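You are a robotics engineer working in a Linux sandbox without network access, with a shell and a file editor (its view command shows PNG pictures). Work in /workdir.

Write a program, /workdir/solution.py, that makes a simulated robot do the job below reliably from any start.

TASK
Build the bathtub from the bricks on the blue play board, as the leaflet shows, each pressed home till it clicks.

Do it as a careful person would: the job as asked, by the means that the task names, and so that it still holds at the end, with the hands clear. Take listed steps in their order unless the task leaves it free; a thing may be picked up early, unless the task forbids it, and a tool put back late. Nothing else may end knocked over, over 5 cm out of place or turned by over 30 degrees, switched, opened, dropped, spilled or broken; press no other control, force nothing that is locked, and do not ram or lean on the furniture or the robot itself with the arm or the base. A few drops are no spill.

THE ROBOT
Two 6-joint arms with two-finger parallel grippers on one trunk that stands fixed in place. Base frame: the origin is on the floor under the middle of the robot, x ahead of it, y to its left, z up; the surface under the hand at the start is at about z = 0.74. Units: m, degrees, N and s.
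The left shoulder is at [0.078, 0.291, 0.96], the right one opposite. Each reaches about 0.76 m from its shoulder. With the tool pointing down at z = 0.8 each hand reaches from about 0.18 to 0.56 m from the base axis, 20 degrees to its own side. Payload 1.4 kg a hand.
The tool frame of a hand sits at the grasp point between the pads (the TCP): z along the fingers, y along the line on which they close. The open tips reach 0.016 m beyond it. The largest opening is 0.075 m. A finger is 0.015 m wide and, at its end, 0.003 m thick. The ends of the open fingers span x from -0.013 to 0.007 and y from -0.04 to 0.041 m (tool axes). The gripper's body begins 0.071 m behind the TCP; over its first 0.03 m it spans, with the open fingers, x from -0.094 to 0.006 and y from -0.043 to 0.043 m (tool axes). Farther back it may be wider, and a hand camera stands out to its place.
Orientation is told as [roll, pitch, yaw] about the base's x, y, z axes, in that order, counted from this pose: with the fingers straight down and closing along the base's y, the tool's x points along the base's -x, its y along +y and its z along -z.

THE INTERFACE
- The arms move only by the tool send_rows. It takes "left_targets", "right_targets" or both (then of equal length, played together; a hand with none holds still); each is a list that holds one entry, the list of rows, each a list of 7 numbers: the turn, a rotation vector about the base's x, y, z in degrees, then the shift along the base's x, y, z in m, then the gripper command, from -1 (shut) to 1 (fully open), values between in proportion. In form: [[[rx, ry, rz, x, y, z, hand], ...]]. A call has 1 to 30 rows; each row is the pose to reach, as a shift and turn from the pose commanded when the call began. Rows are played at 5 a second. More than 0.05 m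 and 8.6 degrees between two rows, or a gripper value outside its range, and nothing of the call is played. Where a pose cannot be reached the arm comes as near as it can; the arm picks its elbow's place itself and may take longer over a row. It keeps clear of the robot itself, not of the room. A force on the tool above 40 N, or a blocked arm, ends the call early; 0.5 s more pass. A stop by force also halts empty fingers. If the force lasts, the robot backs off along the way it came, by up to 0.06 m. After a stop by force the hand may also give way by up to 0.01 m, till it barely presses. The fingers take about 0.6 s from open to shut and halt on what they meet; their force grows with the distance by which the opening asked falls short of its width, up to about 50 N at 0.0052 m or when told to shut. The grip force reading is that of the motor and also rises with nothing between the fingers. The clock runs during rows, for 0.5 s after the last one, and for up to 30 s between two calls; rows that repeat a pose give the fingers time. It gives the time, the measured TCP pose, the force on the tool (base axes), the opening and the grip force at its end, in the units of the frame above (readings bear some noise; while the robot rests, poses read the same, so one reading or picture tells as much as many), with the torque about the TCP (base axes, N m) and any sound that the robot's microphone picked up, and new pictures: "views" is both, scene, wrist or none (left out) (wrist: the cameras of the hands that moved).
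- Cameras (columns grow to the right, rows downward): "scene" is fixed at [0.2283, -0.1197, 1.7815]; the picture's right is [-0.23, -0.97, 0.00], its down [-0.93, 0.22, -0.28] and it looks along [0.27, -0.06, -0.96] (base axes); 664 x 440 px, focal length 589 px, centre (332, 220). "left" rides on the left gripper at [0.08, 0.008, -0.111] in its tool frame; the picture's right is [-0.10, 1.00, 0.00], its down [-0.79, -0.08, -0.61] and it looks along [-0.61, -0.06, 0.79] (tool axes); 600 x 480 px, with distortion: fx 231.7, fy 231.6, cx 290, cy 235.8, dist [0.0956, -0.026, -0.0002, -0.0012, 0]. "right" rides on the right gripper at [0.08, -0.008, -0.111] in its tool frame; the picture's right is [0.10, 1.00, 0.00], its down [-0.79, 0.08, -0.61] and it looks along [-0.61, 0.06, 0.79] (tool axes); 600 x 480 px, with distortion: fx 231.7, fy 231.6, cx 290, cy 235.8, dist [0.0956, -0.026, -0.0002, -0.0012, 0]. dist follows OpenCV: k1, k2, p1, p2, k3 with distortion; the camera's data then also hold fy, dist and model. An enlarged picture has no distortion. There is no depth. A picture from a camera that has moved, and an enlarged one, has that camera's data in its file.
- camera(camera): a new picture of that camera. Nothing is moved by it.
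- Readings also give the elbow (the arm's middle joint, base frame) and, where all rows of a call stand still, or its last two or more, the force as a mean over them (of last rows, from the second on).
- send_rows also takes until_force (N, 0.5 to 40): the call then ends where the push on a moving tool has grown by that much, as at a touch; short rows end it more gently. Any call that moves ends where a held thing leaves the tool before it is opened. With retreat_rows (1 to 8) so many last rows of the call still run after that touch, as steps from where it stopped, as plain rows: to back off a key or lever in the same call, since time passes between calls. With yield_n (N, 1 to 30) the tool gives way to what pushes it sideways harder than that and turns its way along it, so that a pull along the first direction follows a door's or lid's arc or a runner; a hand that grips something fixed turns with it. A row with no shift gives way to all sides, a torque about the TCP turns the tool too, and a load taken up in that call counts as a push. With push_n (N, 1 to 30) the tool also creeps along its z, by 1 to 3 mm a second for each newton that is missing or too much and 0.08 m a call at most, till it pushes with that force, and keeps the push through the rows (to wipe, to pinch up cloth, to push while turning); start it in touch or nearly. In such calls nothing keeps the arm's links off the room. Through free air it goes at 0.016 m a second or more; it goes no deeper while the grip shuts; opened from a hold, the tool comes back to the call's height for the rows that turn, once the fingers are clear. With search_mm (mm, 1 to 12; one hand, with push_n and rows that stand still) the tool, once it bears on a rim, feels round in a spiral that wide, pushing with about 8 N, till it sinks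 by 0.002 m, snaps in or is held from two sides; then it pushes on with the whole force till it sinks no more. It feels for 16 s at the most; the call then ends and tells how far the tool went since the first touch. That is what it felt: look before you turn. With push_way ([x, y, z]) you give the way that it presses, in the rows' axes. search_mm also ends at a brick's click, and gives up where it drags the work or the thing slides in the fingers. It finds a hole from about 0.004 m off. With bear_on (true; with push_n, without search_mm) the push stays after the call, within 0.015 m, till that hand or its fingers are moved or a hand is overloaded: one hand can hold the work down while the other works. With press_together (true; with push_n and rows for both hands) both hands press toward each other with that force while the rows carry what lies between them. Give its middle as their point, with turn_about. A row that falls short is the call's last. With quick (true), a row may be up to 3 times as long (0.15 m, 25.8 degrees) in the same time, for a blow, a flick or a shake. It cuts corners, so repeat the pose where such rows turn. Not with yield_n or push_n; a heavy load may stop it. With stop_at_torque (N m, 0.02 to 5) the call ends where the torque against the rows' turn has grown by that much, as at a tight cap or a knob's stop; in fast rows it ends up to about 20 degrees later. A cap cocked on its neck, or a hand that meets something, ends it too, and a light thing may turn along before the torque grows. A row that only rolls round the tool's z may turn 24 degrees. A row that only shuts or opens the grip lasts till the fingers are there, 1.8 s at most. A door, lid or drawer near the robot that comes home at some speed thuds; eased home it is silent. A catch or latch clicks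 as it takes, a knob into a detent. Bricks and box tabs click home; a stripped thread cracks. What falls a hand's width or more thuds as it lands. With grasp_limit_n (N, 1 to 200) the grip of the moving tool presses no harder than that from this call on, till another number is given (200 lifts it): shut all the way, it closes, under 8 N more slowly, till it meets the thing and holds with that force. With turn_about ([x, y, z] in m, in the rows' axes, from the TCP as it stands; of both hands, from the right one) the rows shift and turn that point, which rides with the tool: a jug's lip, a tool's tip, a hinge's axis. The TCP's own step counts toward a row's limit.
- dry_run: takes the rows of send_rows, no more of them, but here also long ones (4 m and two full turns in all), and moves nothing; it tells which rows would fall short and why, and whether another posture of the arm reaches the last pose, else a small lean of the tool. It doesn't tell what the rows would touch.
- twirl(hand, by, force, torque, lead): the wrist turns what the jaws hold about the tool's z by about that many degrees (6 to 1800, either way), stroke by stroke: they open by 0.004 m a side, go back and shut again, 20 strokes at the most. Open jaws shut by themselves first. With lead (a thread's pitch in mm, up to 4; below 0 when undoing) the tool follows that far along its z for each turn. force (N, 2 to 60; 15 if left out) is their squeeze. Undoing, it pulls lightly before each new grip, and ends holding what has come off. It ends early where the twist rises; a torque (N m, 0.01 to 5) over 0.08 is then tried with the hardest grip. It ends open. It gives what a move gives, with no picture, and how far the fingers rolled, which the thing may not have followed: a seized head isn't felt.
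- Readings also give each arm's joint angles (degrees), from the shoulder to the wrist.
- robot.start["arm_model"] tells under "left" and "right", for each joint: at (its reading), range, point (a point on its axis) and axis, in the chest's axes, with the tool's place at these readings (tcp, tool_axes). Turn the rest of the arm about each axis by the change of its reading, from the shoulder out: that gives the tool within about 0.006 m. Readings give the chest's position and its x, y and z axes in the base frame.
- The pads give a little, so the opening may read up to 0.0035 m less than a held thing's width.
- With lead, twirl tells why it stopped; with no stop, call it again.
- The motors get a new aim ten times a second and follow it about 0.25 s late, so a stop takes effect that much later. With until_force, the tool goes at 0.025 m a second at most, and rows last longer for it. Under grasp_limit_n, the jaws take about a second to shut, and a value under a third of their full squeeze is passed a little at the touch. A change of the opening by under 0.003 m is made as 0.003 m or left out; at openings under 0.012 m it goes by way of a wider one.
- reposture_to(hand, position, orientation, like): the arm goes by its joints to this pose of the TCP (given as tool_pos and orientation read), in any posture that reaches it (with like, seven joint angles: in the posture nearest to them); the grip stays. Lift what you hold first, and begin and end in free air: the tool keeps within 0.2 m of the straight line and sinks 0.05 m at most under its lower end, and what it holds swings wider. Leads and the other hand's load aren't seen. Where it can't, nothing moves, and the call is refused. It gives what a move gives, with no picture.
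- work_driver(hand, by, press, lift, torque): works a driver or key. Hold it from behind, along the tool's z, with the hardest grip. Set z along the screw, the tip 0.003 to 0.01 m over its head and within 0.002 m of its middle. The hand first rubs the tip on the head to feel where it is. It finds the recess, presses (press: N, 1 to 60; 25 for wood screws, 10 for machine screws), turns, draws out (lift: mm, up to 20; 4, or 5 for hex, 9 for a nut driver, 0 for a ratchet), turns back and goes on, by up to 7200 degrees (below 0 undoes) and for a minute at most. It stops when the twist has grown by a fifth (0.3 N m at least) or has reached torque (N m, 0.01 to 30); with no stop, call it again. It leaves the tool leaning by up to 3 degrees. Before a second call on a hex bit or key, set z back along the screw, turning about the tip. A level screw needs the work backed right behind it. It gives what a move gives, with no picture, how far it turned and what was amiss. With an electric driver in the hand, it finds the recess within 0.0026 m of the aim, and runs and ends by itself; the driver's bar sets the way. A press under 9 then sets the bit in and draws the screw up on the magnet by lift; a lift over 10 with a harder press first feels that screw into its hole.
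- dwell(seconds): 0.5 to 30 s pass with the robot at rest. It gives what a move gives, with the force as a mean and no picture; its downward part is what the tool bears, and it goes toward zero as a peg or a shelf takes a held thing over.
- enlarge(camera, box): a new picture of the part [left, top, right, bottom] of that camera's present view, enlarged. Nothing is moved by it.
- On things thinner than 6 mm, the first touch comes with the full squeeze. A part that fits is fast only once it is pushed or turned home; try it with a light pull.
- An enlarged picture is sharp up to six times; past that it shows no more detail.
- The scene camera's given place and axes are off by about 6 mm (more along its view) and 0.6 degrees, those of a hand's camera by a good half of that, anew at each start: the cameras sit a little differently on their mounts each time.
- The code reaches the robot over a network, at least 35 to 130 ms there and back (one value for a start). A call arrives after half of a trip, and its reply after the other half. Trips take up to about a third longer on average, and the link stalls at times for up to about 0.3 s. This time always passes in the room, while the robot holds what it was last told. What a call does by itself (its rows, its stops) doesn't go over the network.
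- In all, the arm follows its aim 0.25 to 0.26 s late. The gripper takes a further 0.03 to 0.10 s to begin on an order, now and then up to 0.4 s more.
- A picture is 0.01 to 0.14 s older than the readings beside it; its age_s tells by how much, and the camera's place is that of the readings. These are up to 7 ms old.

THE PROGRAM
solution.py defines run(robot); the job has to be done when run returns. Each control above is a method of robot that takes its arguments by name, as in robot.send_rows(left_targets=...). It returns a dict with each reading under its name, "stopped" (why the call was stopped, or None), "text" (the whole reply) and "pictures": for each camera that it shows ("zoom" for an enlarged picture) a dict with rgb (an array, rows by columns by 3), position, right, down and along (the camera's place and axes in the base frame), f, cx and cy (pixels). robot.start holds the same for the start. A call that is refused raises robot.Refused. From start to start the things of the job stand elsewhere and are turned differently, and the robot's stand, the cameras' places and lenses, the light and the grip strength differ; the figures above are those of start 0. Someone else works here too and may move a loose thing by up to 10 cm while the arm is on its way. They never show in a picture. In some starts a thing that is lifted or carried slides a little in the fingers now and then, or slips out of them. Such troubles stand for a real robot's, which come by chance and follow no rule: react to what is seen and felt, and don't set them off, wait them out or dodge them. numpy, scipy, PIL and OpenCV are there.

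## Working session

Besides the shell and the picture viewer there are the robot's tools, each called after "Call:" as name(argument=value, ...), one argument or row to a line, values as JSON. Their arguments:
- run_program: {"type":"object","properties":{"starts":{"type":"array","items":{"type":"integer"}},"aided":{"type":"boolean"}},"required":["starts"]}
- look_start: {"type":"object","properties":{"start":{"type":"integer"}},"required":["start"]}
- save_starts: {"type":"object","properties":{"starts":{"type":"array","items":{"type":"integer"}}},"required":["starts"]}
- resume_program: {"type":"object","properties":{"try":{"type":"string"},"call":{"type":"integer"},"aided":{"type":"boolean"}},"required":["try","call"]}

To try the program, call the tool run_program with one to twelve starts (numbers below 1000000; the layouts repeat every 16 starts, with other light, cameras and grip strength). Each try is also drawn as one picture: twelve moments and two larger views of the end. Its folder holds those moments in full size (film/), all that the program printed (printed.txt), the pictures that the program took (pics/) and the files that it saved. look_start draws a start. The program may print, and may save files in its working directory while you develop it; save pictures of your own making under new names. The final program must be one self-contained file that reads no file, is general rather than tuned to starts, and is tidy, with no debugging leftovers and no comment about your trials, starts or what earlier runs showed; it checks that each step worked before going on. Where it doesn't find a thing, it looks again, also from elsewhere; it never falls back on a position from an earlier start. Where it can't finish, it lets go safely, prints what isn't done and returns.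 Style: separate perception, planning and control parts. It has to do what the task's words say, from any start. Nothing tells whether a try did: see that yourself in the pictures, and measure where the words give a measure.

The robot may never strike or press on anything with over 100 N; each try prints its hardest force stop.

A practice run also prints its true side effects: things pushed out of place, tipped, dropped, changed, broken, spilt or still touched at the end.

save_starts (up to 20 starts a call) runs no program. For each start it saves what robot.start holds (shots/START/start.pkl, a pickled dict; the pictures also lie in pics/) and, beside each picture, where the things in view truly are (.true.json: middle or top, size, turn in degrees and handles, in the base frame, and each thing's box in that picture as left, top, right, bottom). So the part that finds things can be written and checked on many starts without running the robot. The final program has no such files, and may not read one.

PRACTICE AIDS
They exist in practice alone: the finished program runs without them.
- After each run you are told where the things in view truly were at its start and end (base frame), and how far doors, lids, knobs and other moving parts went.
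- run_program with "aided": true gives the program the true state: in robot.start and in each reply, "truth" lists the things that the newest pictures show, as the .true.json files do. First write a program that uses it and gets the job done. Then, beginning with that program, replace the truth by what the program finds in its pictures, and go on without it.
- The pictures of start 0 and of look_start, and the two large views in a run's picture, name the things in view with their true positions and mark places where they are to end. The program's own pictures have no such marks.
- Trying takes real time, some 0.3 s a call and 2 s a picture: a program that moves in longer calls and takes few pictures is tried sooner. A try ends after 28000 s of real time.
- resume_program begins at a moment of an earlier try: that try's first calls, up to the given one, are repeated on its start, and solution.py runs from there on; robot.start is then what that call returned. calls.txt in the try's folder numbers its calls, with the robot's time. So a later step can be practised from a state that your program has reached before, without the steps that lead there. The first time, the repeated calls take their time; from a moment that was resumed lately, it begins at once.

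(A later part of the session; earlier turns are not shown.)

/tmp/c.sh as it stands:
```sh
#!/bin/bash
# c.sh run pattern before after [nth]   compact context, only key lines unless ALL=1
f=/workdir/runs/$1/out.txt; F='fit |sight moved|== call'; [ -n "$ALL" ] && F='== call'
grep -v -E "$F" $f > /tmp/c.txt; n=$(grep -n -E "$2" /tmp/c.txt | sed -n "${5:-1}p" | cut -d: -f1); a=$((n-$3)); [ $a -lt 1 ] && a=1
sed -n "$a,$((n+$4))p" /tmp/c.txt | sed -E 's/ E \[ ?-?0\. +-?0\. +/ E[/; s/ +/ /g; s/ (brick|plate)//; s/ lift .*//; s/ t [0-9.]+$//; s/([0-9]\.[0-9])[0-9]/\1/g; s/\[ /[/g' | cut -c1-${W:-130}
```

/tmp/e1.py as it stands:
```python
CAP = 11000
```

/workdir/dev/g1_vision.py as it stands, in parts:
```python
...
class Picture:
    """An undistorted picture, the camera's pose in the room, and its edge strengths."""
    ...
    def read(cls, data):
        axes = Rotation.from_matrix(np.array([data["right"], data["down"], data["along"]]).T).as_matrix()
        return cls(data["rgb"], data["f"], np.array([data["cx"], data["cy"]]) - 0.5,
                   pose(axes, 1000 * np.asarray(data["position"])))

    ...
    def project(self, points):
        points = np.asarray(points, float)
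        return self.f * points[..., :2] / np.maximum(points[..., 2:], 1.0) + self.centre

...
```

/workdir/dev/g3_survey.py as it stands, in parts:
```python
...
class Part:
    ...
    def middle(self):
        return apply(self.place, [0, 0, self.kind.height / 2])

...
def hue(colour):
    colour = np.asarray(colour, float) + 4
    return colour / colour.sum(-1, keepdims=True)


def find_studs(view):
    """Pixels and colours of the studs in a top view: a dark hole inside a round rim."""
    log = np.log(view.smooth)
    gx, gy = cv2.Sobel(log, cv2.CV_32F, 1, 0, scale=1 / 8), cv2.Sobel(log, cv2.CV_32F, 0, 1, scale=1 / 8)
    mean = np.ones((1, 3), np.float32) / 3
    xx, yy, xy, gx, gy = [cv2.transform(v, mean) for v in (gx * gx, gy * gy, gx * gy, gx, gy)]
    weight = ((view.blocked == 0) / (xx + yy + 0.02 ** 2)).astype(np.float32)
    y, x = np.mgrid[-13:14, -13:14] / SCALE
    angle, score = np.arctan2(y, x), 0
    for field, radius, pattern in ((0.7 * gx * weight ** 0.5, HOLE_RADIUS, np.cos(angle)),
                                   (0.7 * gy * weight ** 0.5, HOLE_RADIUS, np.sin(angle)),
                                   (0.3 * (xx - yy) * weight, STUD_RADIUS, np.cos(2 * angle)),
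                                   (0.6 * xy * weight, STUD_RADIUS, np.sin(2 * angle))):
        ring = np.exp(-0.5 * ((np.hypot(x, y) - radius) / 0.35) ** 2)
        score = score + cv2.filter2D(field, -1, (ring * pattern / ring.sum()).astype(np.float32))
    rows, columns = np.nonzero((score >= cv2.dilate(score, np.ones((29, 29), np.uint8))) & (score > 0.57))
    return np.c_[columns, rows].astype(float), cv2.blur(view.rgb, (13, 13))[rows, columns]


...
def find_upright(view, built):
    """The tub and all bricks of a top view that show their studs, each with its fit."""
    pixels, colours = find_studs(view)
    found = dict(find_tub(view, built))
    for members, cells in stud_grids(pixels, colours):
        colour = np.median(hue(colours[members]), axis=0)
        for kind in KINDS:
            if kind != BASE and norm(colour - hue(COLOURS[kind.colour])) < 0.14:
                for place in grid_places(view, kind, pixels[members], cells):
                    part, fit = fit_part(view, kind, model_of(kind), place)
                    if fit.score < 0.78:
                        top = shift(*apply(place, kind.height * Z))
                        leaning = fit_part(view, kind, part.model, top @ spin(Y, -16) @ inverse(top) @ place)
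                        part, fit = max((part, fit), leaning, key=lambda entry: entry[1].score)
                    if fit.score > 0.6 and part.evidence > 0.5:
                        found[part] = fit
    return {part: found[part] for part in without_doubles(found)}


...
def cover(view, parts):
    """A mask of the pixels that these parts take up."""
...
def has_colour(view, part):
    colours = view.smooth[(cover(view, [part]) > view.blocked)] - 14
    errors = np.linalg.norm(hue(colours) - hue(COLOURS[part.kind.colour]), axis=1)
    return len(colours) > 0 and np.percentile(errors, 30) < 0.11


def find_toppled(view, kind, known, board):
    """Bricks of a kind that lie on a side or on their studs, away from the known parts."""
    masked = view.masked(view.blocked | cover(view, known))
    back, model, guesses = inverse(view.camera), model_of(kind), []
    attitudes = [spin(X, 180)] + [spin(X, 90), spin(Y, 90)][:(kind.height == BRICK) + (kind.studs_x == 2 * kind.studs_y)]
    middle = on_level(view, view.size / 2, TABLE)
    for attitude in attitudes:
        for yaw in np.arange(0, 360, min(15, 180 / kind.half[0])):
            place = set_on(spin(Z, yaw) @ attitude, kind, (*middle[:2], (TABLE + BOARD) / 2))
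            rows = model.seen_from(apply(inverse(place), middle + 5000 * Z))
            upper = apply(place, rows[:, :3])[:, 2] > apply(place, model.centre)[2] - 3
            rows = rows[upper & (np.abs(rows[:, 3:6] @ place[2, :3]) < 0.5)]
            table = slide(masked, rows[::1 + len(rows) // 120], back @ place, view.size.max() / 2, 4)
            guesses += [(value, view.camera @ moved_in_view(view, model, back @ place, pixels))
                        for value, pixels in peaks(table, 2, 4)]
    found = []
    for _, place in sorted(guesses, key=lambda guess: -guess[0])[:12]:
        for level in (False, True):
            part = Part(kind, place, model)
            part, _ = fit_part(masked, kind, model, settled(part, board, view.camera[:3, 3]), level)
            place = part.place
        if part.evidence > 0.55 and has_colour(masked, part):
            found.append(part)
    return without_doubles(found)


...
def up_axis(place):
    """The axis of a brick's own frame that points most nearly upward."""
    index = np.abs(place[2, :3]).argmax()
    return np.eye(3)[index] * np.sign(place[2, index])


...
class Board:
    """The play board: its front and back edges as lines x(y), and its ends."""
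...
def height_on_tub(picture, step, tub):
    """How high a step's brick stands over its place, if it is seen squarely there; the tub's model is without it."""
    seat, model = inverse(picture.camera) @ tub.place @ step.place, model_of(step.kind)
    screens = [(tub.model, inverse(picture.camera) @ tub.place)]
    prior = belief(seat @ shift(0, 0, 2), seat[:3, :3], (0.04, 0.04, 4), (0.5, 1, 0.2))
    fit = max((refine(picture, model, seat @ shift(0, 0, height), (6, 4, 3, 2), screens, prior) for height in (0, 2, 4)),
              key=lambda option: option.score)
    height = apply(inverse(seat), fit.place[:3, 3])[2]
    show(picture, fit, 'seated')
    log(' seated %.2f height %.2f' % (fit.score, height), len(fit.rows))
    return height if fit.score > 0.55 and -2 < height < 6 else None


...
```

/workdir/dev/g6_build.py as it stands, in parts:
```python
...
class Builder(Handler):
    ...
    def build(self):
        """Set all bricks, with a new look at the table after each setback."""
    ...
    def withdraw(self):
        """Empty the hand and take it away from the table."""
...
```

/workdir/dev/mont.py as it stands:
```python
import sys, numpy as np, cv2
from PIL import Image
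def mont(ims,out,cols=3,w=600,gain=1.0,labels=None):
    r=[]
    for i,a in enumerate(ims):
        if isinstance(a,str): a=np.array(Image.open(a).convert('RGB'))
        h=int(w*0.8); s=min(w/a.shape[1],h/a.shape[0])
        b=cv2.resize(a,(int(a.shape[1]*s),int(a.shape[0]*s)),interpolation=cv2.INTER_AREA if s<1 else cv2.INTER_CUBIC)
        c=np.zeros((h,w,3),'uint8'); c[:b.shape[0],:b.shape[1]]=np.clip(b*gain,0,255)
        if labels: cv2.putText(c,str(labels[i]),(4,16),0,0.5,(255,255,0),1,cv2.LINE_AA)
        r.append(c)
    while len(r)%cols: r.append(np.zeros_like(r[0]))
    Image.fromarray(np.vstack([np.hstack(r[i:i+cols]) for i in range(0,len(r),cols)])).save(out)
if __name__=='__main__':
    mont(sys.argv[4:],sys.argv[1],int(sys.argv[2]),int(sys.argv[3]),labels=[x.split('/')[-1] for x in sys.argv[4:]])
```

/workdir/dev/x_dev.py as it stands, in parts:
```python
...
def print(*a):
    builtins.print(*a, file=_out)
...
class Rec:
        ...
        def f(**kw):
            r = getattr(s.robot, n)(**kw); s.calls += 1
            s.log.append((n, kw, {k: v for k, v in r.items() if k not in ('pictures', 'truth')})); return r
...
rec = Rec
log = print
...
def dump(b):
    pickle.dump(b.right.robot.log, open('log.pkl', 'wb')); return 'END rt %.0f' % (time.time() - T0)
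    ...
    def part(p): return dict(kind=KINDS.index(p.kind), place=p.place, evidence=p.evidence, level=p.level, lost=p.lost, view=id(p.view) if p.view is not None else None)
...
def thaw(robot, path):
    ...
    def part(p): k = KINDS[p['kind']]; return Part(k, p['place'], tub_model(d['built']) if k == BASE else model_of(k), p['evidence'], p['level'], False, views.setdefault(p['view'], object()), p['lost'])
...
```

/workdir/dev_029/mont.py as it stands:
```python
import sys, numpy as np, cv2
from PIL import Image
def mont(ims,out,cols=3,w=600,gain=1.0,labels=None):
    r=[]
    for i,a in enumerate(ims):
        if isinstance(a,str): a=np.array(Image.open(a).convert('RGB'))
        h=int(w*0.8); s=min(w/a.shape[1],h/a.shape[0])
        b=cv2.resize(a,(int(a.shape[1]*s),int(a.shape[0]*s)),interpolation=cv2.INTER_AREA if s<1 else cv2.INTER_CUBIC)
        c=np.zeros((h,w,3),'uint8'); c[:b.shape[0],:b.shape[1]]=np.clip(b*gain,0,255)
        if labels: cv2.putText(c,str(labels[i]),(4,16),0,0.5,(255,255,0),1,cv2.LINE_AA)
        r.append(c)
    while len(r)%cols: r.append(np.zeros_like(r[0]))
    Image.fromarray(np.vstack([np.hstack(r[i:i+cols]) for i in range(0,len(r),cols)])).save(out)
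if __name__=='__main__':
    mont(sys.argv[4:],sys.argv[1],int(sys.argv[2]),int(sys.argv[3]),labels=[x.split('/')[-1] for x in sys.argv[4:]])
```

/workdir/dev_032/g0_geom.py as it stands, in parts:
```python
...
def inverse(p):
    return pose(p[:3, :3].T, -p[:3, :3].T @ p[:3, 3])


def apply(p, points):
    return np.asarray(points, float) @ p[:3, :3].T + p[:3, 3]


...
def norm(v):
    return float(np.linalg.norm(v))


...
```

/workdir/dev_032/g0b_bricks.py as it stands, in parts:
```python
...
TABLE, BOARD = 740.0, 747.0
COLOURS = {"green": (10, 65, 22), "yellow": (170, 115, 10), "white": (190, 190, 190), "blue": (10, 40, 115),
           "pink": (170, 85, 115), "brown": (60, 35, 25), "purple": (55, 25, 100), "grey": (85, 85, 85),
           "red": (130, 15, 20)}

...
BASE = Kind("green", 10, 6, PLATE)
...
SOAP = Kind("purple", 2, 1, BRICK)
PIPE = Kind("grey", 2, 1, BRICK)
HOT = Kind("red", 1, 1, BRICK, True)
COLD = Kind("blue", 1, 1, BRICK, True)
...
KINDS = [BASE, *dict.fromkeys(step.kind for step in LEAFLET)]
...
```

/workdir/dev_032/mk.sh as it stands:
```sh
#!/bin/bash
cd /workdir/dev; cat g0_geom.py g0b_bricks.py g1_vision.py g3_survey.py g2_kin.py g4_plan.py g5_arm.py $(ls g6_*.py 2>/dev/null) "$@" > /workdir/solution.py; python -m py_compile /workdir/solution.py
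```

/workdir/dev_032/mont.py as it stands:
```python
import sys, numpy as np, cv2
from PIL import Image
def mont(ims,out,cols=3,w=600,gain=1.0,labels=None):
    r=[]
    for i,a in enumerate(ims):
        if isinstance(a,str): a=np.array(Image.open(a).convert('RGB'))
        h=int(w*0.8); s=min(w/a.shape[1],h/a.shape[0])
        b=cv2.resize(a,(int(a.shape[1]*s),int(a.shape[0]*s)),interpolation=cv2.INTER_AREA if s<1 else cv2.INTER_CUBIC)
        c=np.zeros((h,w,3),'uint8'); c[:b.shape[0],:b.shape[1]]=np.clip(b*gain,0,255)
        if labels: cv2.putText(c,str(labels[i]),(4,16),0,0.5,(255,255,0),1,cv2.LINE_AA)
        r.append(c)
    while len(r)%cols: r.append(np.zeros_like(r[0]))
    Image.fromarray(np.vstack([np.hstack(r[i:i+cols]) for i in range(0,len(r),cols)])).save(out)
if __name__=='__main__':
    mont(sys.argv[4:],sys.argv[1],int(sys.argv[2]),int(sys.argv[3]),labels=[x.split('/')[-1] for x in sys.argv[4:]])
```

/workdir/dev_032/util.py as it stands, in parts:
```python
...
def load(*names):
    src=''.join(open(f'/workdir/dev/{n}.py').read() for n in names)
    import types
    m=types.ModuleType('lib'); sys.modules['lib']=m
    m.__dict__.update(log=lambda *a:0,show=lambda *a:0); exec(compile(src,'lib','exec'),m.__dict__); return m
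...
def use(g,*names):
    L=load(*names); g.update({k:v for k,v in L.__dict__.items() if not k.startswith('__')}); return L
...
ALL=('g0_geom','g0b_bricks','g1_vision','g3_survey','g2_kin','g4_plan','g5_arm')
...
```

```bash
cd /workdir/dev; sed -i 's/return height if fit.score > 0.55 and/return height if fit.score > 0.68 and/' g3_survey.py; cat > /tmp/r.py <<'E'
def run(robot):
    robot = rec(robot)
    b = thaw(robot, '/workdir/runs/032_start47/s0524.pkl')
    for a in b.arms: a.pops = 0
    b.right.pops = 1; b.fastened -= 1
    b.recover = lambda f=b.recover, n=[0]: (n.append(1), f() if len(n) > 2 else None)
    try:
        try: b.build()
        except Defeat as d: print('DEFEAT', d)
        b.withdraw(); print('unclicked', b.unclicked); log(dump(b))
    except Exception: log('CRASH', traceback.format_exc()[-1200:])
E
./mk.sh x_dev.py /tmp/r.py; rm -f /tmp/stop
```

```text
(no output)
```

Call:
resume_program(
  try="032_start47",
  call=524,
)

```text
start 47: the program ran to its end; ended at 1063 s after 199 calls; force stops 0; side effects: none; picture: runs/033_start47/film.png
truly, at the start (base frame, m): green base plate middle [0.534, -0.182, 0.753], turned 9.0 degrees; yellow two-by-four brick middle [0.641, 0.162, 0.759], turned -90.0 degrees; yellow two-by-four brick middle [0.463, -0.076, 0.759], turned -12.0 degrees; white two-by-eight building plate middle [0.47, -0.396, 0.753], turned -87.0 degrees; white two-by-eight building plate middle [0.606, -0.057, 0.753], turned -178.0 degrees; blue two-by-three building plate middle [0.556, -0.519, 0.753], turned -91.0 degrees; blue two-by-three building plate middle [0.605, -0.337, 0.753], turned 118.0 degrees; white one-by-six brick middle [0.528, -0.398, 0.759], turned 68.0 degrees; white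 one-by-six brick middle [0.457, 0.054, 0.759], turned -152.0 degrees; white one-by-four brick middle [0.634, -0.559, 0.759], turned -75.0 degrees; white one-by-four brick middle [0.432, 0.129, 0.757], turned -158.0 degrees; pink round brick middle [0.629, 0.002, 0.759], turned -48.0 degrees; brown one-by-four building plate middle [0.517, 0.161, 0.753], turned 89.0 degrees; purple one-by-two brick middle [0.637, -0.49, 0.759], turned -39.0 degrees; grey one-by-two brick middle [0.47, -0.495, 0.759], turned -74.0 degrees; red round brick middle [0.589, 0.11, 0.759], turned -105.0 degrees
truly, at the end (base frame, m): green base plate middle [0.489, -0.207, 0.753], turned -86.0 degrees; yellow two-by-four brick middle [0.491, -0.239, 0.766], turned -176.0 degrees; yellow two-by-four brick middle [0.486, -0.175, 0.766], turned 4.0 degrees; white two-by-eight building plate middle [0.473, -0.208, 0.778], turned 94.0 degrees; white two-by-eight building plate middle [0.505, -0.206, 0.778], turned -86.0 degrees; blue two-by-three building plate middle [0.49, -0.231, 0.785], turned -86.0 degrees; blue two-by-three building plate middle [0.487, -0.183, 0.785], turned 94.0 degrees; white one-by-six brick middle [0.512, -0.205, 0.791], turned -86.0 degrees; white one-by-six brick middle [0.465, -0.209, 0.791], turned -86.0 degrees; white one-by-four brick middle [0.493, -0.263, 0.791], turned 4.0 degrees; white one-by-four brick middle [0.484, -0.151, 0.791], turned -176.0 degrees; pink round brick middle [0.487, -0.191, 0.798], turned -85.0 degrees; brown one-by-four building plate middle [0.49, -0.231, 0.804], turned -176.0 degrees; purple one-by-two brick middle [0.49, -0.231, 0.817], turned 4.0 degrees; grey one-by-two brick middle [0.493, -0.263, 0.81], turned 5.0 degrees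; red round brick middle [0.589, 0.11, 0.759], turned -105.0 degrees
```

```bash
cd /workdir/runs/033_start47; grep -E "DONE|HEARD|TAMP|FASTEN|ADOPT|ANEW|CAUGHT|FREE|Looking|DEFEAT|CRASH|unclicked|END|PICK" out.txt | cut -c1-150; /tmp/c.sh 033_start47 TAMP 2 16
```

```text
DONE 13 unclicked 1 t 698.0 call 524 rt 2822
TAMP purple 1x2 brick 12 unclicked 1 call 527
  HEARD click None
FASTENED unclicked 0
PICK grey 1x2 brick right at [ 464.72 -495.58  756.6 ] tilt 0  tool z [-0.  0. -1.] t 708.7
  HEARD click None
DONE 14 unclicked 0 t 751.4 call 566 rt 3081
PICK blue 1x1 round brick right at [482.99 -30.56 756.6 ] tilt 0  tool z [-0. -0. -1.] t 751.4
Looking again, because the blue 1x1 round brick is not where it was.
PICK blue 1x1 round brick right at [461.51 -31.91 756.6 ] tilt 0  tool z [ 0.  0. -1.] t 764.2
Looking again, because the blue 1x1 round brick is not where it was.
PICK blue 1x1 round brick right at [461.91 -31.27 756.6 ] tilt 0  tool z [-0.  0. -1.] t 781.1
Looking again, because the blue 1x1 round brick is not where it was.
PICK blue 1x1 round brick right at [461.53 -31.88 756.6 ] tilt 0  tool z [-0.  0. -1.] t 800.3
Looking again, because the blue 1x1 round brick is not where it was.
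PICK blue 1x1 round brick right at [461.67 -30.97 756.6 ] tilt 0  tool z [-0.  0. -1.] t 818.0
Looking again, because the blue 1x1 round brick is not where it was.
PICK blue 1x1 round brick right at [461.72 -31.86 756.6 ] tilt 0  tool z [-0.  0. -1.] t 842.5
Looking again, because the blue 1x1 round brick is not where it was.
PICK blue 1x1 round brick right at [461.85 -32.54 756.6 ] tilt 0  tool z [ 0.  0. -1.] t 866.2
Looking again, because the blue 1x1 round brick is not where it was.
PICK blue 1x1 round brick right at [461.19 -32.43 756.6 ] tilt 0  tool z [ 0.  0. -1.] t 890.6
Looking again, because the blue 1x1 round brick is not where it was.
PICK blue 1x1 round brick right at [460.29 -32.51 756.6 ] tilt 0  tool z [ 0.  0. -1.] t 914.1
Looking again, because the blue 1x1 round brick is not where it was.
PICK blue 1x1 round brick right at [461.76 -33.32 756.6 ] tilt 0  tool z [ 0.  0. -1.] t 936.8
Looking again, because the blue 1x1 round brick is not where it was.
PICK blue 1x1 round brick right at [461.01 -32.8  756.6 ] tilt 0  tool z [ 0.  0. -1.] t 959.6
Looking again, because the blue 1x1 round brick is not where it was.
PICK blue 1x1 round brick right at [461.34 -31.22 756.6 ] tilt 0  tool z [-0.  0. -1.] t 982.2
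Looking again, because the blue 1x1 round brick is not where it was.
PICK blue 1x1 round brick right at [460.78 -32.75 756.6 ] tilt 0  tool z [ 0.  0. -1.] t 1004.5
Looking again, because the blue 1x1 round brick is not where it was.
PICK blue 1x1 round brick right at [462.97 -31.47 756.6 ] tilt 0  tool z [ 0.  0. -1.] t 1026.0
Looking again, because the blue 1x1 round brick is not where it was.
PICK blue 1x1 round brick right at [460.71 -32.32 756.6 ] tilt 0  tool z [ 0.  0. -1.] t 1047.6
Looking again, because the blue 1x1 round brick is not where it was.
DEFEAT no move leads on
unclicked 0
END rt 3751
DONE 13 unclicked 1 t 698.0 call 524 rt 2822
TAMP purple 1x2 12 unclicked 1 call 527
 HEARD click None
 at [-0.1 -0.2 -0.8]
press 24 right [0 0 0] dq [0. -0.1 0.1 -0.1 0.1 0. ] None
FASTENED unclicked 0
PICK grey 1x2 right at [464.7 -495.5 756.6 ] tilt 0 tool z [-0. 0. -1.]
 at [-1.0 -1.5 1.2]
 shut w 14.7 of 15.4 from 39
 free 0.7 again 0.6 first 0.6
[7] held 0.6/0.6 slid [-0.5 0.0 -0.0 -0.0 -0.3 0.0] w 14.7
SET grey 1x2
 free 0.7 again 0.7 first 0.7
[9] held 0.7/0.6 slid [-0.0 -0.0 -0.2 -0.0 -0.2 -0.0] w 14.5
 gauge [-1.7 0.0 39.0 -0.1 0.3 -0.0] h 36.5 x 0.1 lean 0.0 level 4.1
 free 0.7 again 0.7 first 0.7
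[11] held 0.7/0.6 slid [-0.0 0.0 -0.2 -0.0 -0.5 -0.0] w 14.5
 gauge [-0.2 0.3 7.8 -0.0 0.1 0.1] h 7.5 x 0.4 lean 0.0 level 4.1
```

```bash
cd /workdir/runs/033_start47; grep -E "fit blue" out.txt | head -6; ls d0* | sed -n 14,26p | tr '\n' ' '; cat /tmp/mo.py
```

```text
[30] fit blue 1x1 round brick 0.76/0.76 72 NOCOLOUR
[31] fit blue 1x1 round brick 0.81/0.81 71 NOCOLOUR
[33] fit blue 1x1 round brick 0.68/0.68 99 NOCOLOUR
[34] fit blue 1x1 round brick 0.70/0.70 99 NOCOLOUR
[36] fit blue 1x1 round brick 0.73/0.73 99 NOCOLOUR
[37] fit blue 1x1 round brick 0.73/0.73 99 NOCOLOUR
d014_sight.jpg d015_held.jpg d016_sight.jpg d017_held.jpg d018_sight.jpg d019_held.jpg d020_sight.jpg d021_held.jpg d022_sight.jpg d023_held.jpg d024_sight.jpg d025_held.jpg d026_sight.jpg import sys,glob,cv2,numpy as np
# mo.py run ids... -> /tmp/m.jpg
ims=[]; run=None
for a in sys.argv[1:]:
    if 'start' in a: run=a; continue
    f=glob.glob(f'/workdir/runs/{run}/d{int(a):03d}_*.jpg')
    if not f: continue
    im=cv2.imread(f[0]); im=cv2.resize(im,(480,384),interpolation=cv2.INTER_AREA); cv2.putText(im,f'{run[9:]}:{a}',(5,20),0,.6,(0,255,0),2); ims.append(im)
c=3 if len(ims)>4 else 2
while len(ims)%c: ims.append(np.zeros_like(ims[0]))
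cv2.imwrite('/tmp/m.jpg',np.vstack([np.hstack(ims[i:i+c]) for i in range(0,len(ims),c)]))
```

```bash
cd /workdir/runs/033_start47; python /tmp/mo.py 033_start47 2 4 30 33
```

```text
(no output)
```

View /tmp/m.jpg

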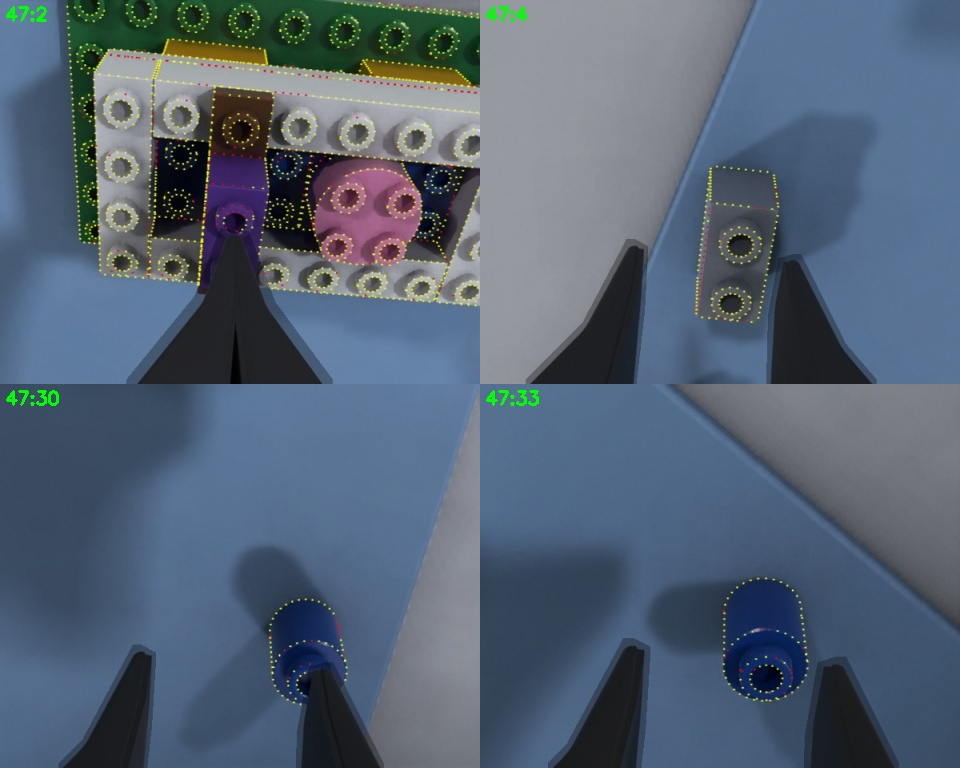

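```bash
cd /workdir/runs/033_start47; cat > /tmp/b/t4.py <<'E'
import sys; sys.path.insert(0,'/workdir/dev')
from util import *
L=use(globals(),*ALL)
im=cv2.imread(glob.glob('/workdir/runs/033_start47/d033_*')[0])[...,::-1]
for (x,y) in ((355,265),(355,290),(340,350),(200,200)):
    c=im[y-3:y+3,x-3:x+3].reshape(-1,3).mean(0); print(c,hue(c),norm(hue(c)-hue(COLOURS['blue'])))
print(hue(COLOURS['blue']))
# hue errors of upright parts in the survey views
R={}
for f in sorted(glob.glob('/workdir/runs/032_start*/v00[1-5].pkl'))[::1]:
    d=pickle.load(open(f,'rb')); v=Picture(d['rgb'],d['f'],d['centre'],d['camera']); v.blocked=d['blocked']
    for p in find_upright(v,0):
        if p.kind==BASE: continue
        px=v.project(apply(inverse(v.camera)@p.place,p.model.edges[:,:3])); m=np.zeros_like(v.blocked); cv2.fillConvexPoly(m,cv2.convexHull(px.round().astype(np.int32)),1)
        c=v.smooth[m>v.blocked]-14; c2=v.smooth[cover(v,[p])>v.blocked]-14
        e=lambda c:np.percentile(np.linalg.norm(hue(c)-hue(COLOURS[p.kind.colour]),axis=1),30)
        R.setdefault(str(p.kind),[]).append((e(c),e(c2),*np.median(hue(c),0),np.median(c.sum(1))/3))
for k,v in R.items():
    v=np.array(v); print(k,len(v),'hull %.2f/%.2f cover %.2f/%.2f'%(np.median(v[:,0]),v[:,0].max(),np.median(v[:,1]),v[:,1].max()),np.median(v[:,2:5],0),hue(COLOURS[k.split()[0]]),'sd',v[:,2:5].std(0),'%.0f..%.0f'%(v[:,5].min(),v[:,5].max()))
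E
python /tmp/b/t4.py
```

```text
[18.28 39.28 84.28] [0.14 0.28 0.57] 0.1228262630781537
[18.11 39.11 84.33] [0.14 0.28 0.58] 0.1211098986933142
[ 10.89  40.89 103.92] [0.09 0.27 0.64] 0.03587588570035174
[ 76.14  99.42 130.78] [0.25 0.32 0.42] 0.31239893559960014
[0.08 0.25 0.67]
yellow 2x4 brick 32 hull 0.02/0.05 cover 0.02/0.06 [0.56 0.38 0.06] [0.57 0.39 0.05] sd [0.01 0.01 0.02] 39..86
blue 1x1 round brick 16 hull 0.10/0.15 cover 0.15/0.19 [0.15 0.29 0.56] [0.08 0.25 0.67] sd [0.01 0.01 0.02] 24..59
grey 1x2 brick 46 hull 0.01/0.09 cover 0.01/0.09 [0.33 0.33 0.35] [0.33 0.33 0.33] sd [0.02 0.01 0.01] 26..131
brown 1x4 plate 22 hull 0.03/0.05 cover 0.03/0.06 [0.46 0.31 0.22] [0.48 0.3  0.22] sd [0.01 0.   0.01] 17..43
pink 2x2 round brick 27 hull 0.03/0.13 cover 0.04/0.13 [0.42 0.25 0.32] [0.46 0.23 0.31] sd [0.02 0.01 0.01] 39..121
white 1x4 brick 43 hull 0.01/0.04 cover 0.02/0.04 [0.34 0.33 0.32] [0.33 0.33 0.33] sd [0.01 0.   0.01] 53..139
white 2x8 plate 40 hull 0.02/0.05 cover 0.02/0.04 [0.34 0.33 0.32] [0.33 0.33 0.33] sd [0.01 0.   0.01] 91..143
white 1x6 brick 34 hull 0.01/0.04 cover 0.01/0.04 [0.34 0.33 0.32] [0.33 0.33 0.33] sd [0.01 0.   0.01] 66..129
red 1x1 round brick 17 hull 0.11/0.16 cover 0.19/0.36 [0.62 0.19 0.2 ] [0.76 0.11 0.14] sd [0.03 0.01 0.02] 35..56
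blue 2x3 plate 33 hull 0.08/0.11 cover 0.09/0.12 [0.13 0.28 0.59] [0.08 0.25 0.67] sd [0.01 0.01 0.02] 17..46
purple 1x2 brick 18 hull 0.09/0.11 cover 0.10/0.12 [0.31 0.22 0.46] [0.31 0.15 0.54] sd [0.02 0.01 0.02] 19..55
grey 2x2 brick 21 hull 0.02/0.05 cover 0.02/0.05 [0.33 0.33 0.33] [0.33 0.33 0.33] sd [0.02 0.   0.02] 31..115
```

```bash
cd /workdir/dev; python - <<'E'
def sub(f, a, b):
    s=open(f).read(); assert s.count(a)==1, (f, a, s.count(a)); open(f,'w').write(s.replace(a,b))
sub('g0b_bricks.py','''"blue": (10, 40, 115),
           "pink": (170, 85, 115), "brown": (60, 35, 25), "purple": (55, 25, 100), "grey": (85, 85, 85),
           "red": (130, 15, 20)}''','''"blue": (18, 43, 95),
           "pink": (160, 89, 118), "brown": (60, 35, 25), "purple": (48, 31, 76), "grey": (85, 85, 85),
           "red": (105, 24, 25)}''')
f='g3_survey.py'
sub(f,'''def find_studs(view):''','''def hue_error(hues, kind):
    """How far hues are from a kind's own; 1 where they are nearer to that of another kind of the same shape."""
    errors = {other: np.linalg.norm(hues - hue(COLOURS[other.colour]), axis=-1)
              for other in KINDS if replace(other, colour=kind.colour) == kind}
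    return np.where(errors[kind] <= np.min(list(errors.values()), axis=0), errors[kind], 1.0)


def find_studs(view):''')
sub(f,"norm(colour - hue(COLOURS[kind.colour])) < 0.14","hue_error(colour, kind) < 0.14")
sub(f,'''    colours = view.smooth[(cover(view, [part]) > view.blocked)] - 14
    errors = np.linalg.norm(hue(colours) - hue(COLOURS[part.kind.colour]), axis=1)
    return len(colours) > 0 and np.percentile(errors, 30) < 0.11
''','''    mask, pixels = 0 * view.blocked, view.project(apply(inverse(view.camera) @ part.place, part.model.edges[:, :3]))
    cv2.fillConvexPoly(mask, cv2.convexHull(np.clip(pixels, -1e4, 1e4).round().astype(np.int32)), 1)
    errors = hue_error(hue(view.smooth[mask > view.blocked] - 14), part.kind)
    return len(errors) > 0 and np.percentile(errors, 30) < 0.11
''')
E
sed -i 's/^im=.*//; s/^for (x,y).*//; s/^    c=im.*//' /tmp/b/t4.py; python /tmp/b/t4.py | cut -c1-60; grep -n -E "slipped|Looking|view|survey" /workdir/runs/032_start38/out.txt | sed -n '/slipped/,$p' | head -24 | cut -c1-170
```

```text
[0.13 0.28 0.59]
yellow 2x4 brick 32 hull 0.02/0.05 cover 0.02/0.06 [0.56 0.3
blue 1x1 round brick 19 hull 0.03/0.05 cover 0.06/0.10 [0.15
grey 1x2 brick 46 hull 0.01/0.09 cover 0.01/0.09 [0.33 0.33 
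brown 1x4 plate 22 hull 0.03/0.05 cover 0.03/0.06 [0.46 0.31
pink 2x2 round brick 28 hull 0.02/0.13 cover 0.02/0.13 [0.42
white 1x4 brick 43 hull 0.01/0.04 cover 0.02/0.04 [0.34 0.33
white 2x8 plate 40 hull 0.02/0.05 cover 0.02/0.04 [0.34 0.33
white 1x6 brick 34 hull 0.01/0.04 cover 0.01/0.04 [0.34 0.33
red 1x1 round brick 19 hull 0.05/0.07 cover 0.11/0.24 [0.62 
blue 2x3 plate 38 hull 0.02/0.12 cover 0.02/0.13 [0.13 0.28 
purple 1x2 brick 18 hull 0.03/0.05 cover 0.03/0.05 [0.31 0.2
grey 2x2 brick 20 hull 0.02/0.05 cover 0.02/0.05 [0.33 0.33 
1224:Looking again, because the blue 1x1 round brick slipped out.
1226:[468] view gr60:80 gr4:86
1227:survey missing ['blue 1x1 round brick']
1228:[469] view gr60:77 gr4:86
1229:survey missing ['blue 1x1 round brick']
1230:[470] view gr4:85
1231:survey missing ['blue 1x1 round brick']
1232:[471] view gr60:67
1233:survey missing ['blue 1x1 round brick']
1234:[472] view gr2:90 re1:90
1235:survey missing ['blue 1x1 round brick']
1236:[473] view gr2:76
1237:survey missing ['blue 1x1 round brick']
1238:[474] view gr2:83 re1:82
1239:survey missing ['blue 1x1 round brick']
1240:[475] view re1:85
1241:survey missing ['blue 1x1 round brick']
1242:[476] view gr60:77 gr4:84
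1243:survey missing ['blue 1x1 round brick']
1244:[477] view gr60:47 gr4:85
1245:survey missing ['blue 1x1 round brick']
1246:[478] view 
1247:survey missing ['blue 1x1 round brick']
1249:Looking again, because the blue 1x1 round brick is not in sight.
```

```bash
cd /workdir/dev; python - <<'E'
def sub(f, a, b):
    s=open(f).read(); assert s.count(a)==1, (f, a, s.count(a)); open(f,'w').write(s.replace(a,b))
f='g3_survey.py'
sub(f,"if replace(other, colour=kind.colour) == kind}","if np.array_equal(other.half, kind.half)}")
sub(f,"another kind of the same shape","another kind of the same size")
E
python /tmp/b/t4.py | cut -c1-60 | grep -E "2x2"; cat /tmp/vv.py; /tmp/c.sh 032_start38 "slipped out" 5 1; python /tmp/vv.py 032_start38 468 469 470 471 472 473
```

```text
pink 2x2 round brick 26 hull 0.02/0.03 cover 0.02/0.04 [0.43
grey 2x2 brick 21 hull 0.02/0.05 cover 0.02/0.05 [0.33 0.33 
import sys,pickle,cv2,numpy as np
ims=[];run=None
for a in sys.argv[1:]:
    if 'start' in a: run=a; continue
    d=pickle.load(open(f'/workdir/runs/{run}/v{int(a):03d}.pkl','rb')); im=d['rgb'].copy(); im[d['blocked']>0]=im[d['blocked']>0]*.6
    im=cv2.resize(im,(800,int(800*im.shape[0]/im.shape[1])),interpolation=cv2.INTER_AREA); c=np.zeros((560,800,3),np.uint8); c[:im.shape[0]]=im[:560]
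    cv2.putText(c,f'{run[9:]}:{a}',(5,20),0,.6,(0,255,0),2); ims.append(c)
while len(ims)%2: ims.append(np.zeros_like(ims[0]))
cv2.imwrite('/tmp/m.jpg',np.vstack([np.hstack(ims[i:i+2]) for i in range(0,len(ims),2)])[...,::-1])
 gauge [-0.1 -1.9 15.8 -1.3 6.4 0. ] h 15.4 x 1.9 lean -0.0 level 19.2
REGRIP
 HEARD thud None
 push stopped (right hand): the arm was blocked (hand on something outsid
press 38 right [1.3 -6.4 -0. ] dq [-0.6 -10.6 19.2 -15.2 -1.2 -0.5] None
Looking again, because the blue 1x1 round slipped out.
SETBACK call 824
```

View /tmp/m.jpg

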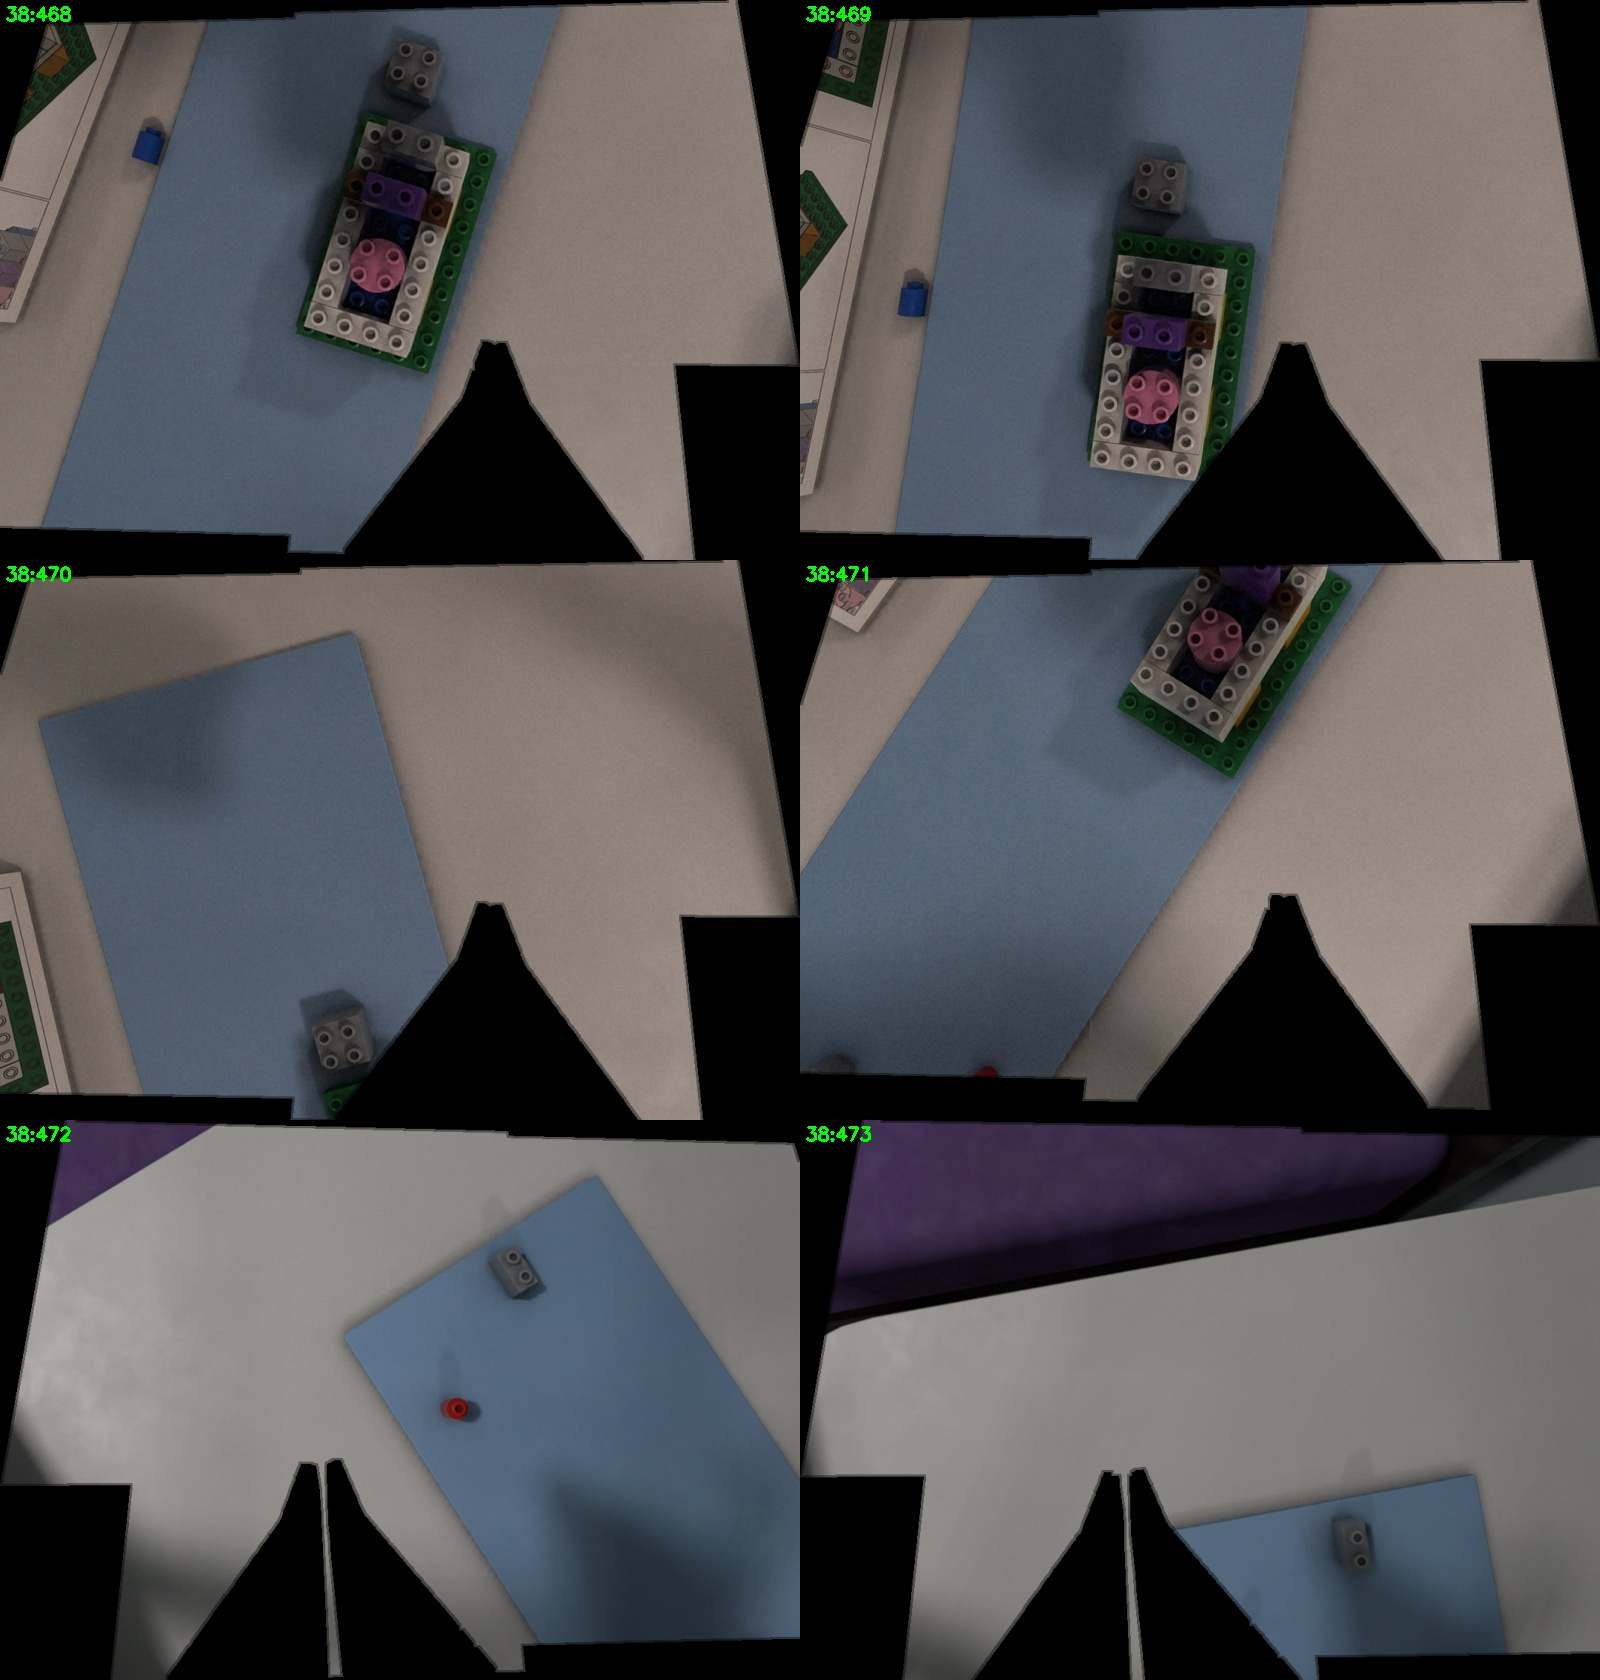

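```bash
cat > /tmp/b/t5.py <<'E'
import sys; sys.path.insert(0,'/workdir/dev')
from util import *
L=use(globals(),*ALL)
s=pickle.load(open(sorted(glob.glob('/workdir/runs/032_start38/s0*.pkl'))[-1],'rb')); board=Board(**s['board'])
for n in (468,469,470,471):
    d=pickle.load(open(f'/workdir/runs/032_start38/v{n}.pkl','rb')); v=Picture(d['rgb'],d['f'],d['centre'],d['camera']); v.blocked=d['blocked']
    known=list(find_upright(v,14))
    for k in (COLD,HOT,PIPE,SOAP):
        print(n,k,[(p.middle,round(p.evidence,2),up_axis(p.place)) for p in find_toppled(v,k,known,board)])
E
python /tmp/b/t5.py | grep -v "\[\]"
```

```text
468 blue 1x1 round brick [(array([ 684.15, -267.12,  747.69]), np.float32(0.96), array([0., 1., 0.]))]
469 blue 1x1 round brick [(array([ 685.7 , -268.8 ,  747.69]), np.float32(0.78), array([0., 1., 0.]))]
469 grey 1x2 brick [(array([ 735.03, -415.49,  753.74]), np.float32(0.55), array([-0., -0., -1.]))]
```

```bash
cd /workdir/dev; python - <<'E'
def sub(f, a, b):
    s=open(f).read(); assert s.count(a)==1, (f, a, s.count(a)); open(f,'w').write(s.replace(a,b))
f='g3_survey.py'
sub(f,"        if part.evidence > 0.55 and has_colour(masked, part):","        before_leaflet = part.middle[0] < np.polyval(board.back, part.middle[1]) + 35\n        if part.evidence > 0.58 and before_leaflet and has_colour(masked, part):")
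E
./mk.sh x_dev.py /tmp/e.py /tmp/e1.py; rm -f /tmp/stop
```

```text
(no output)
```

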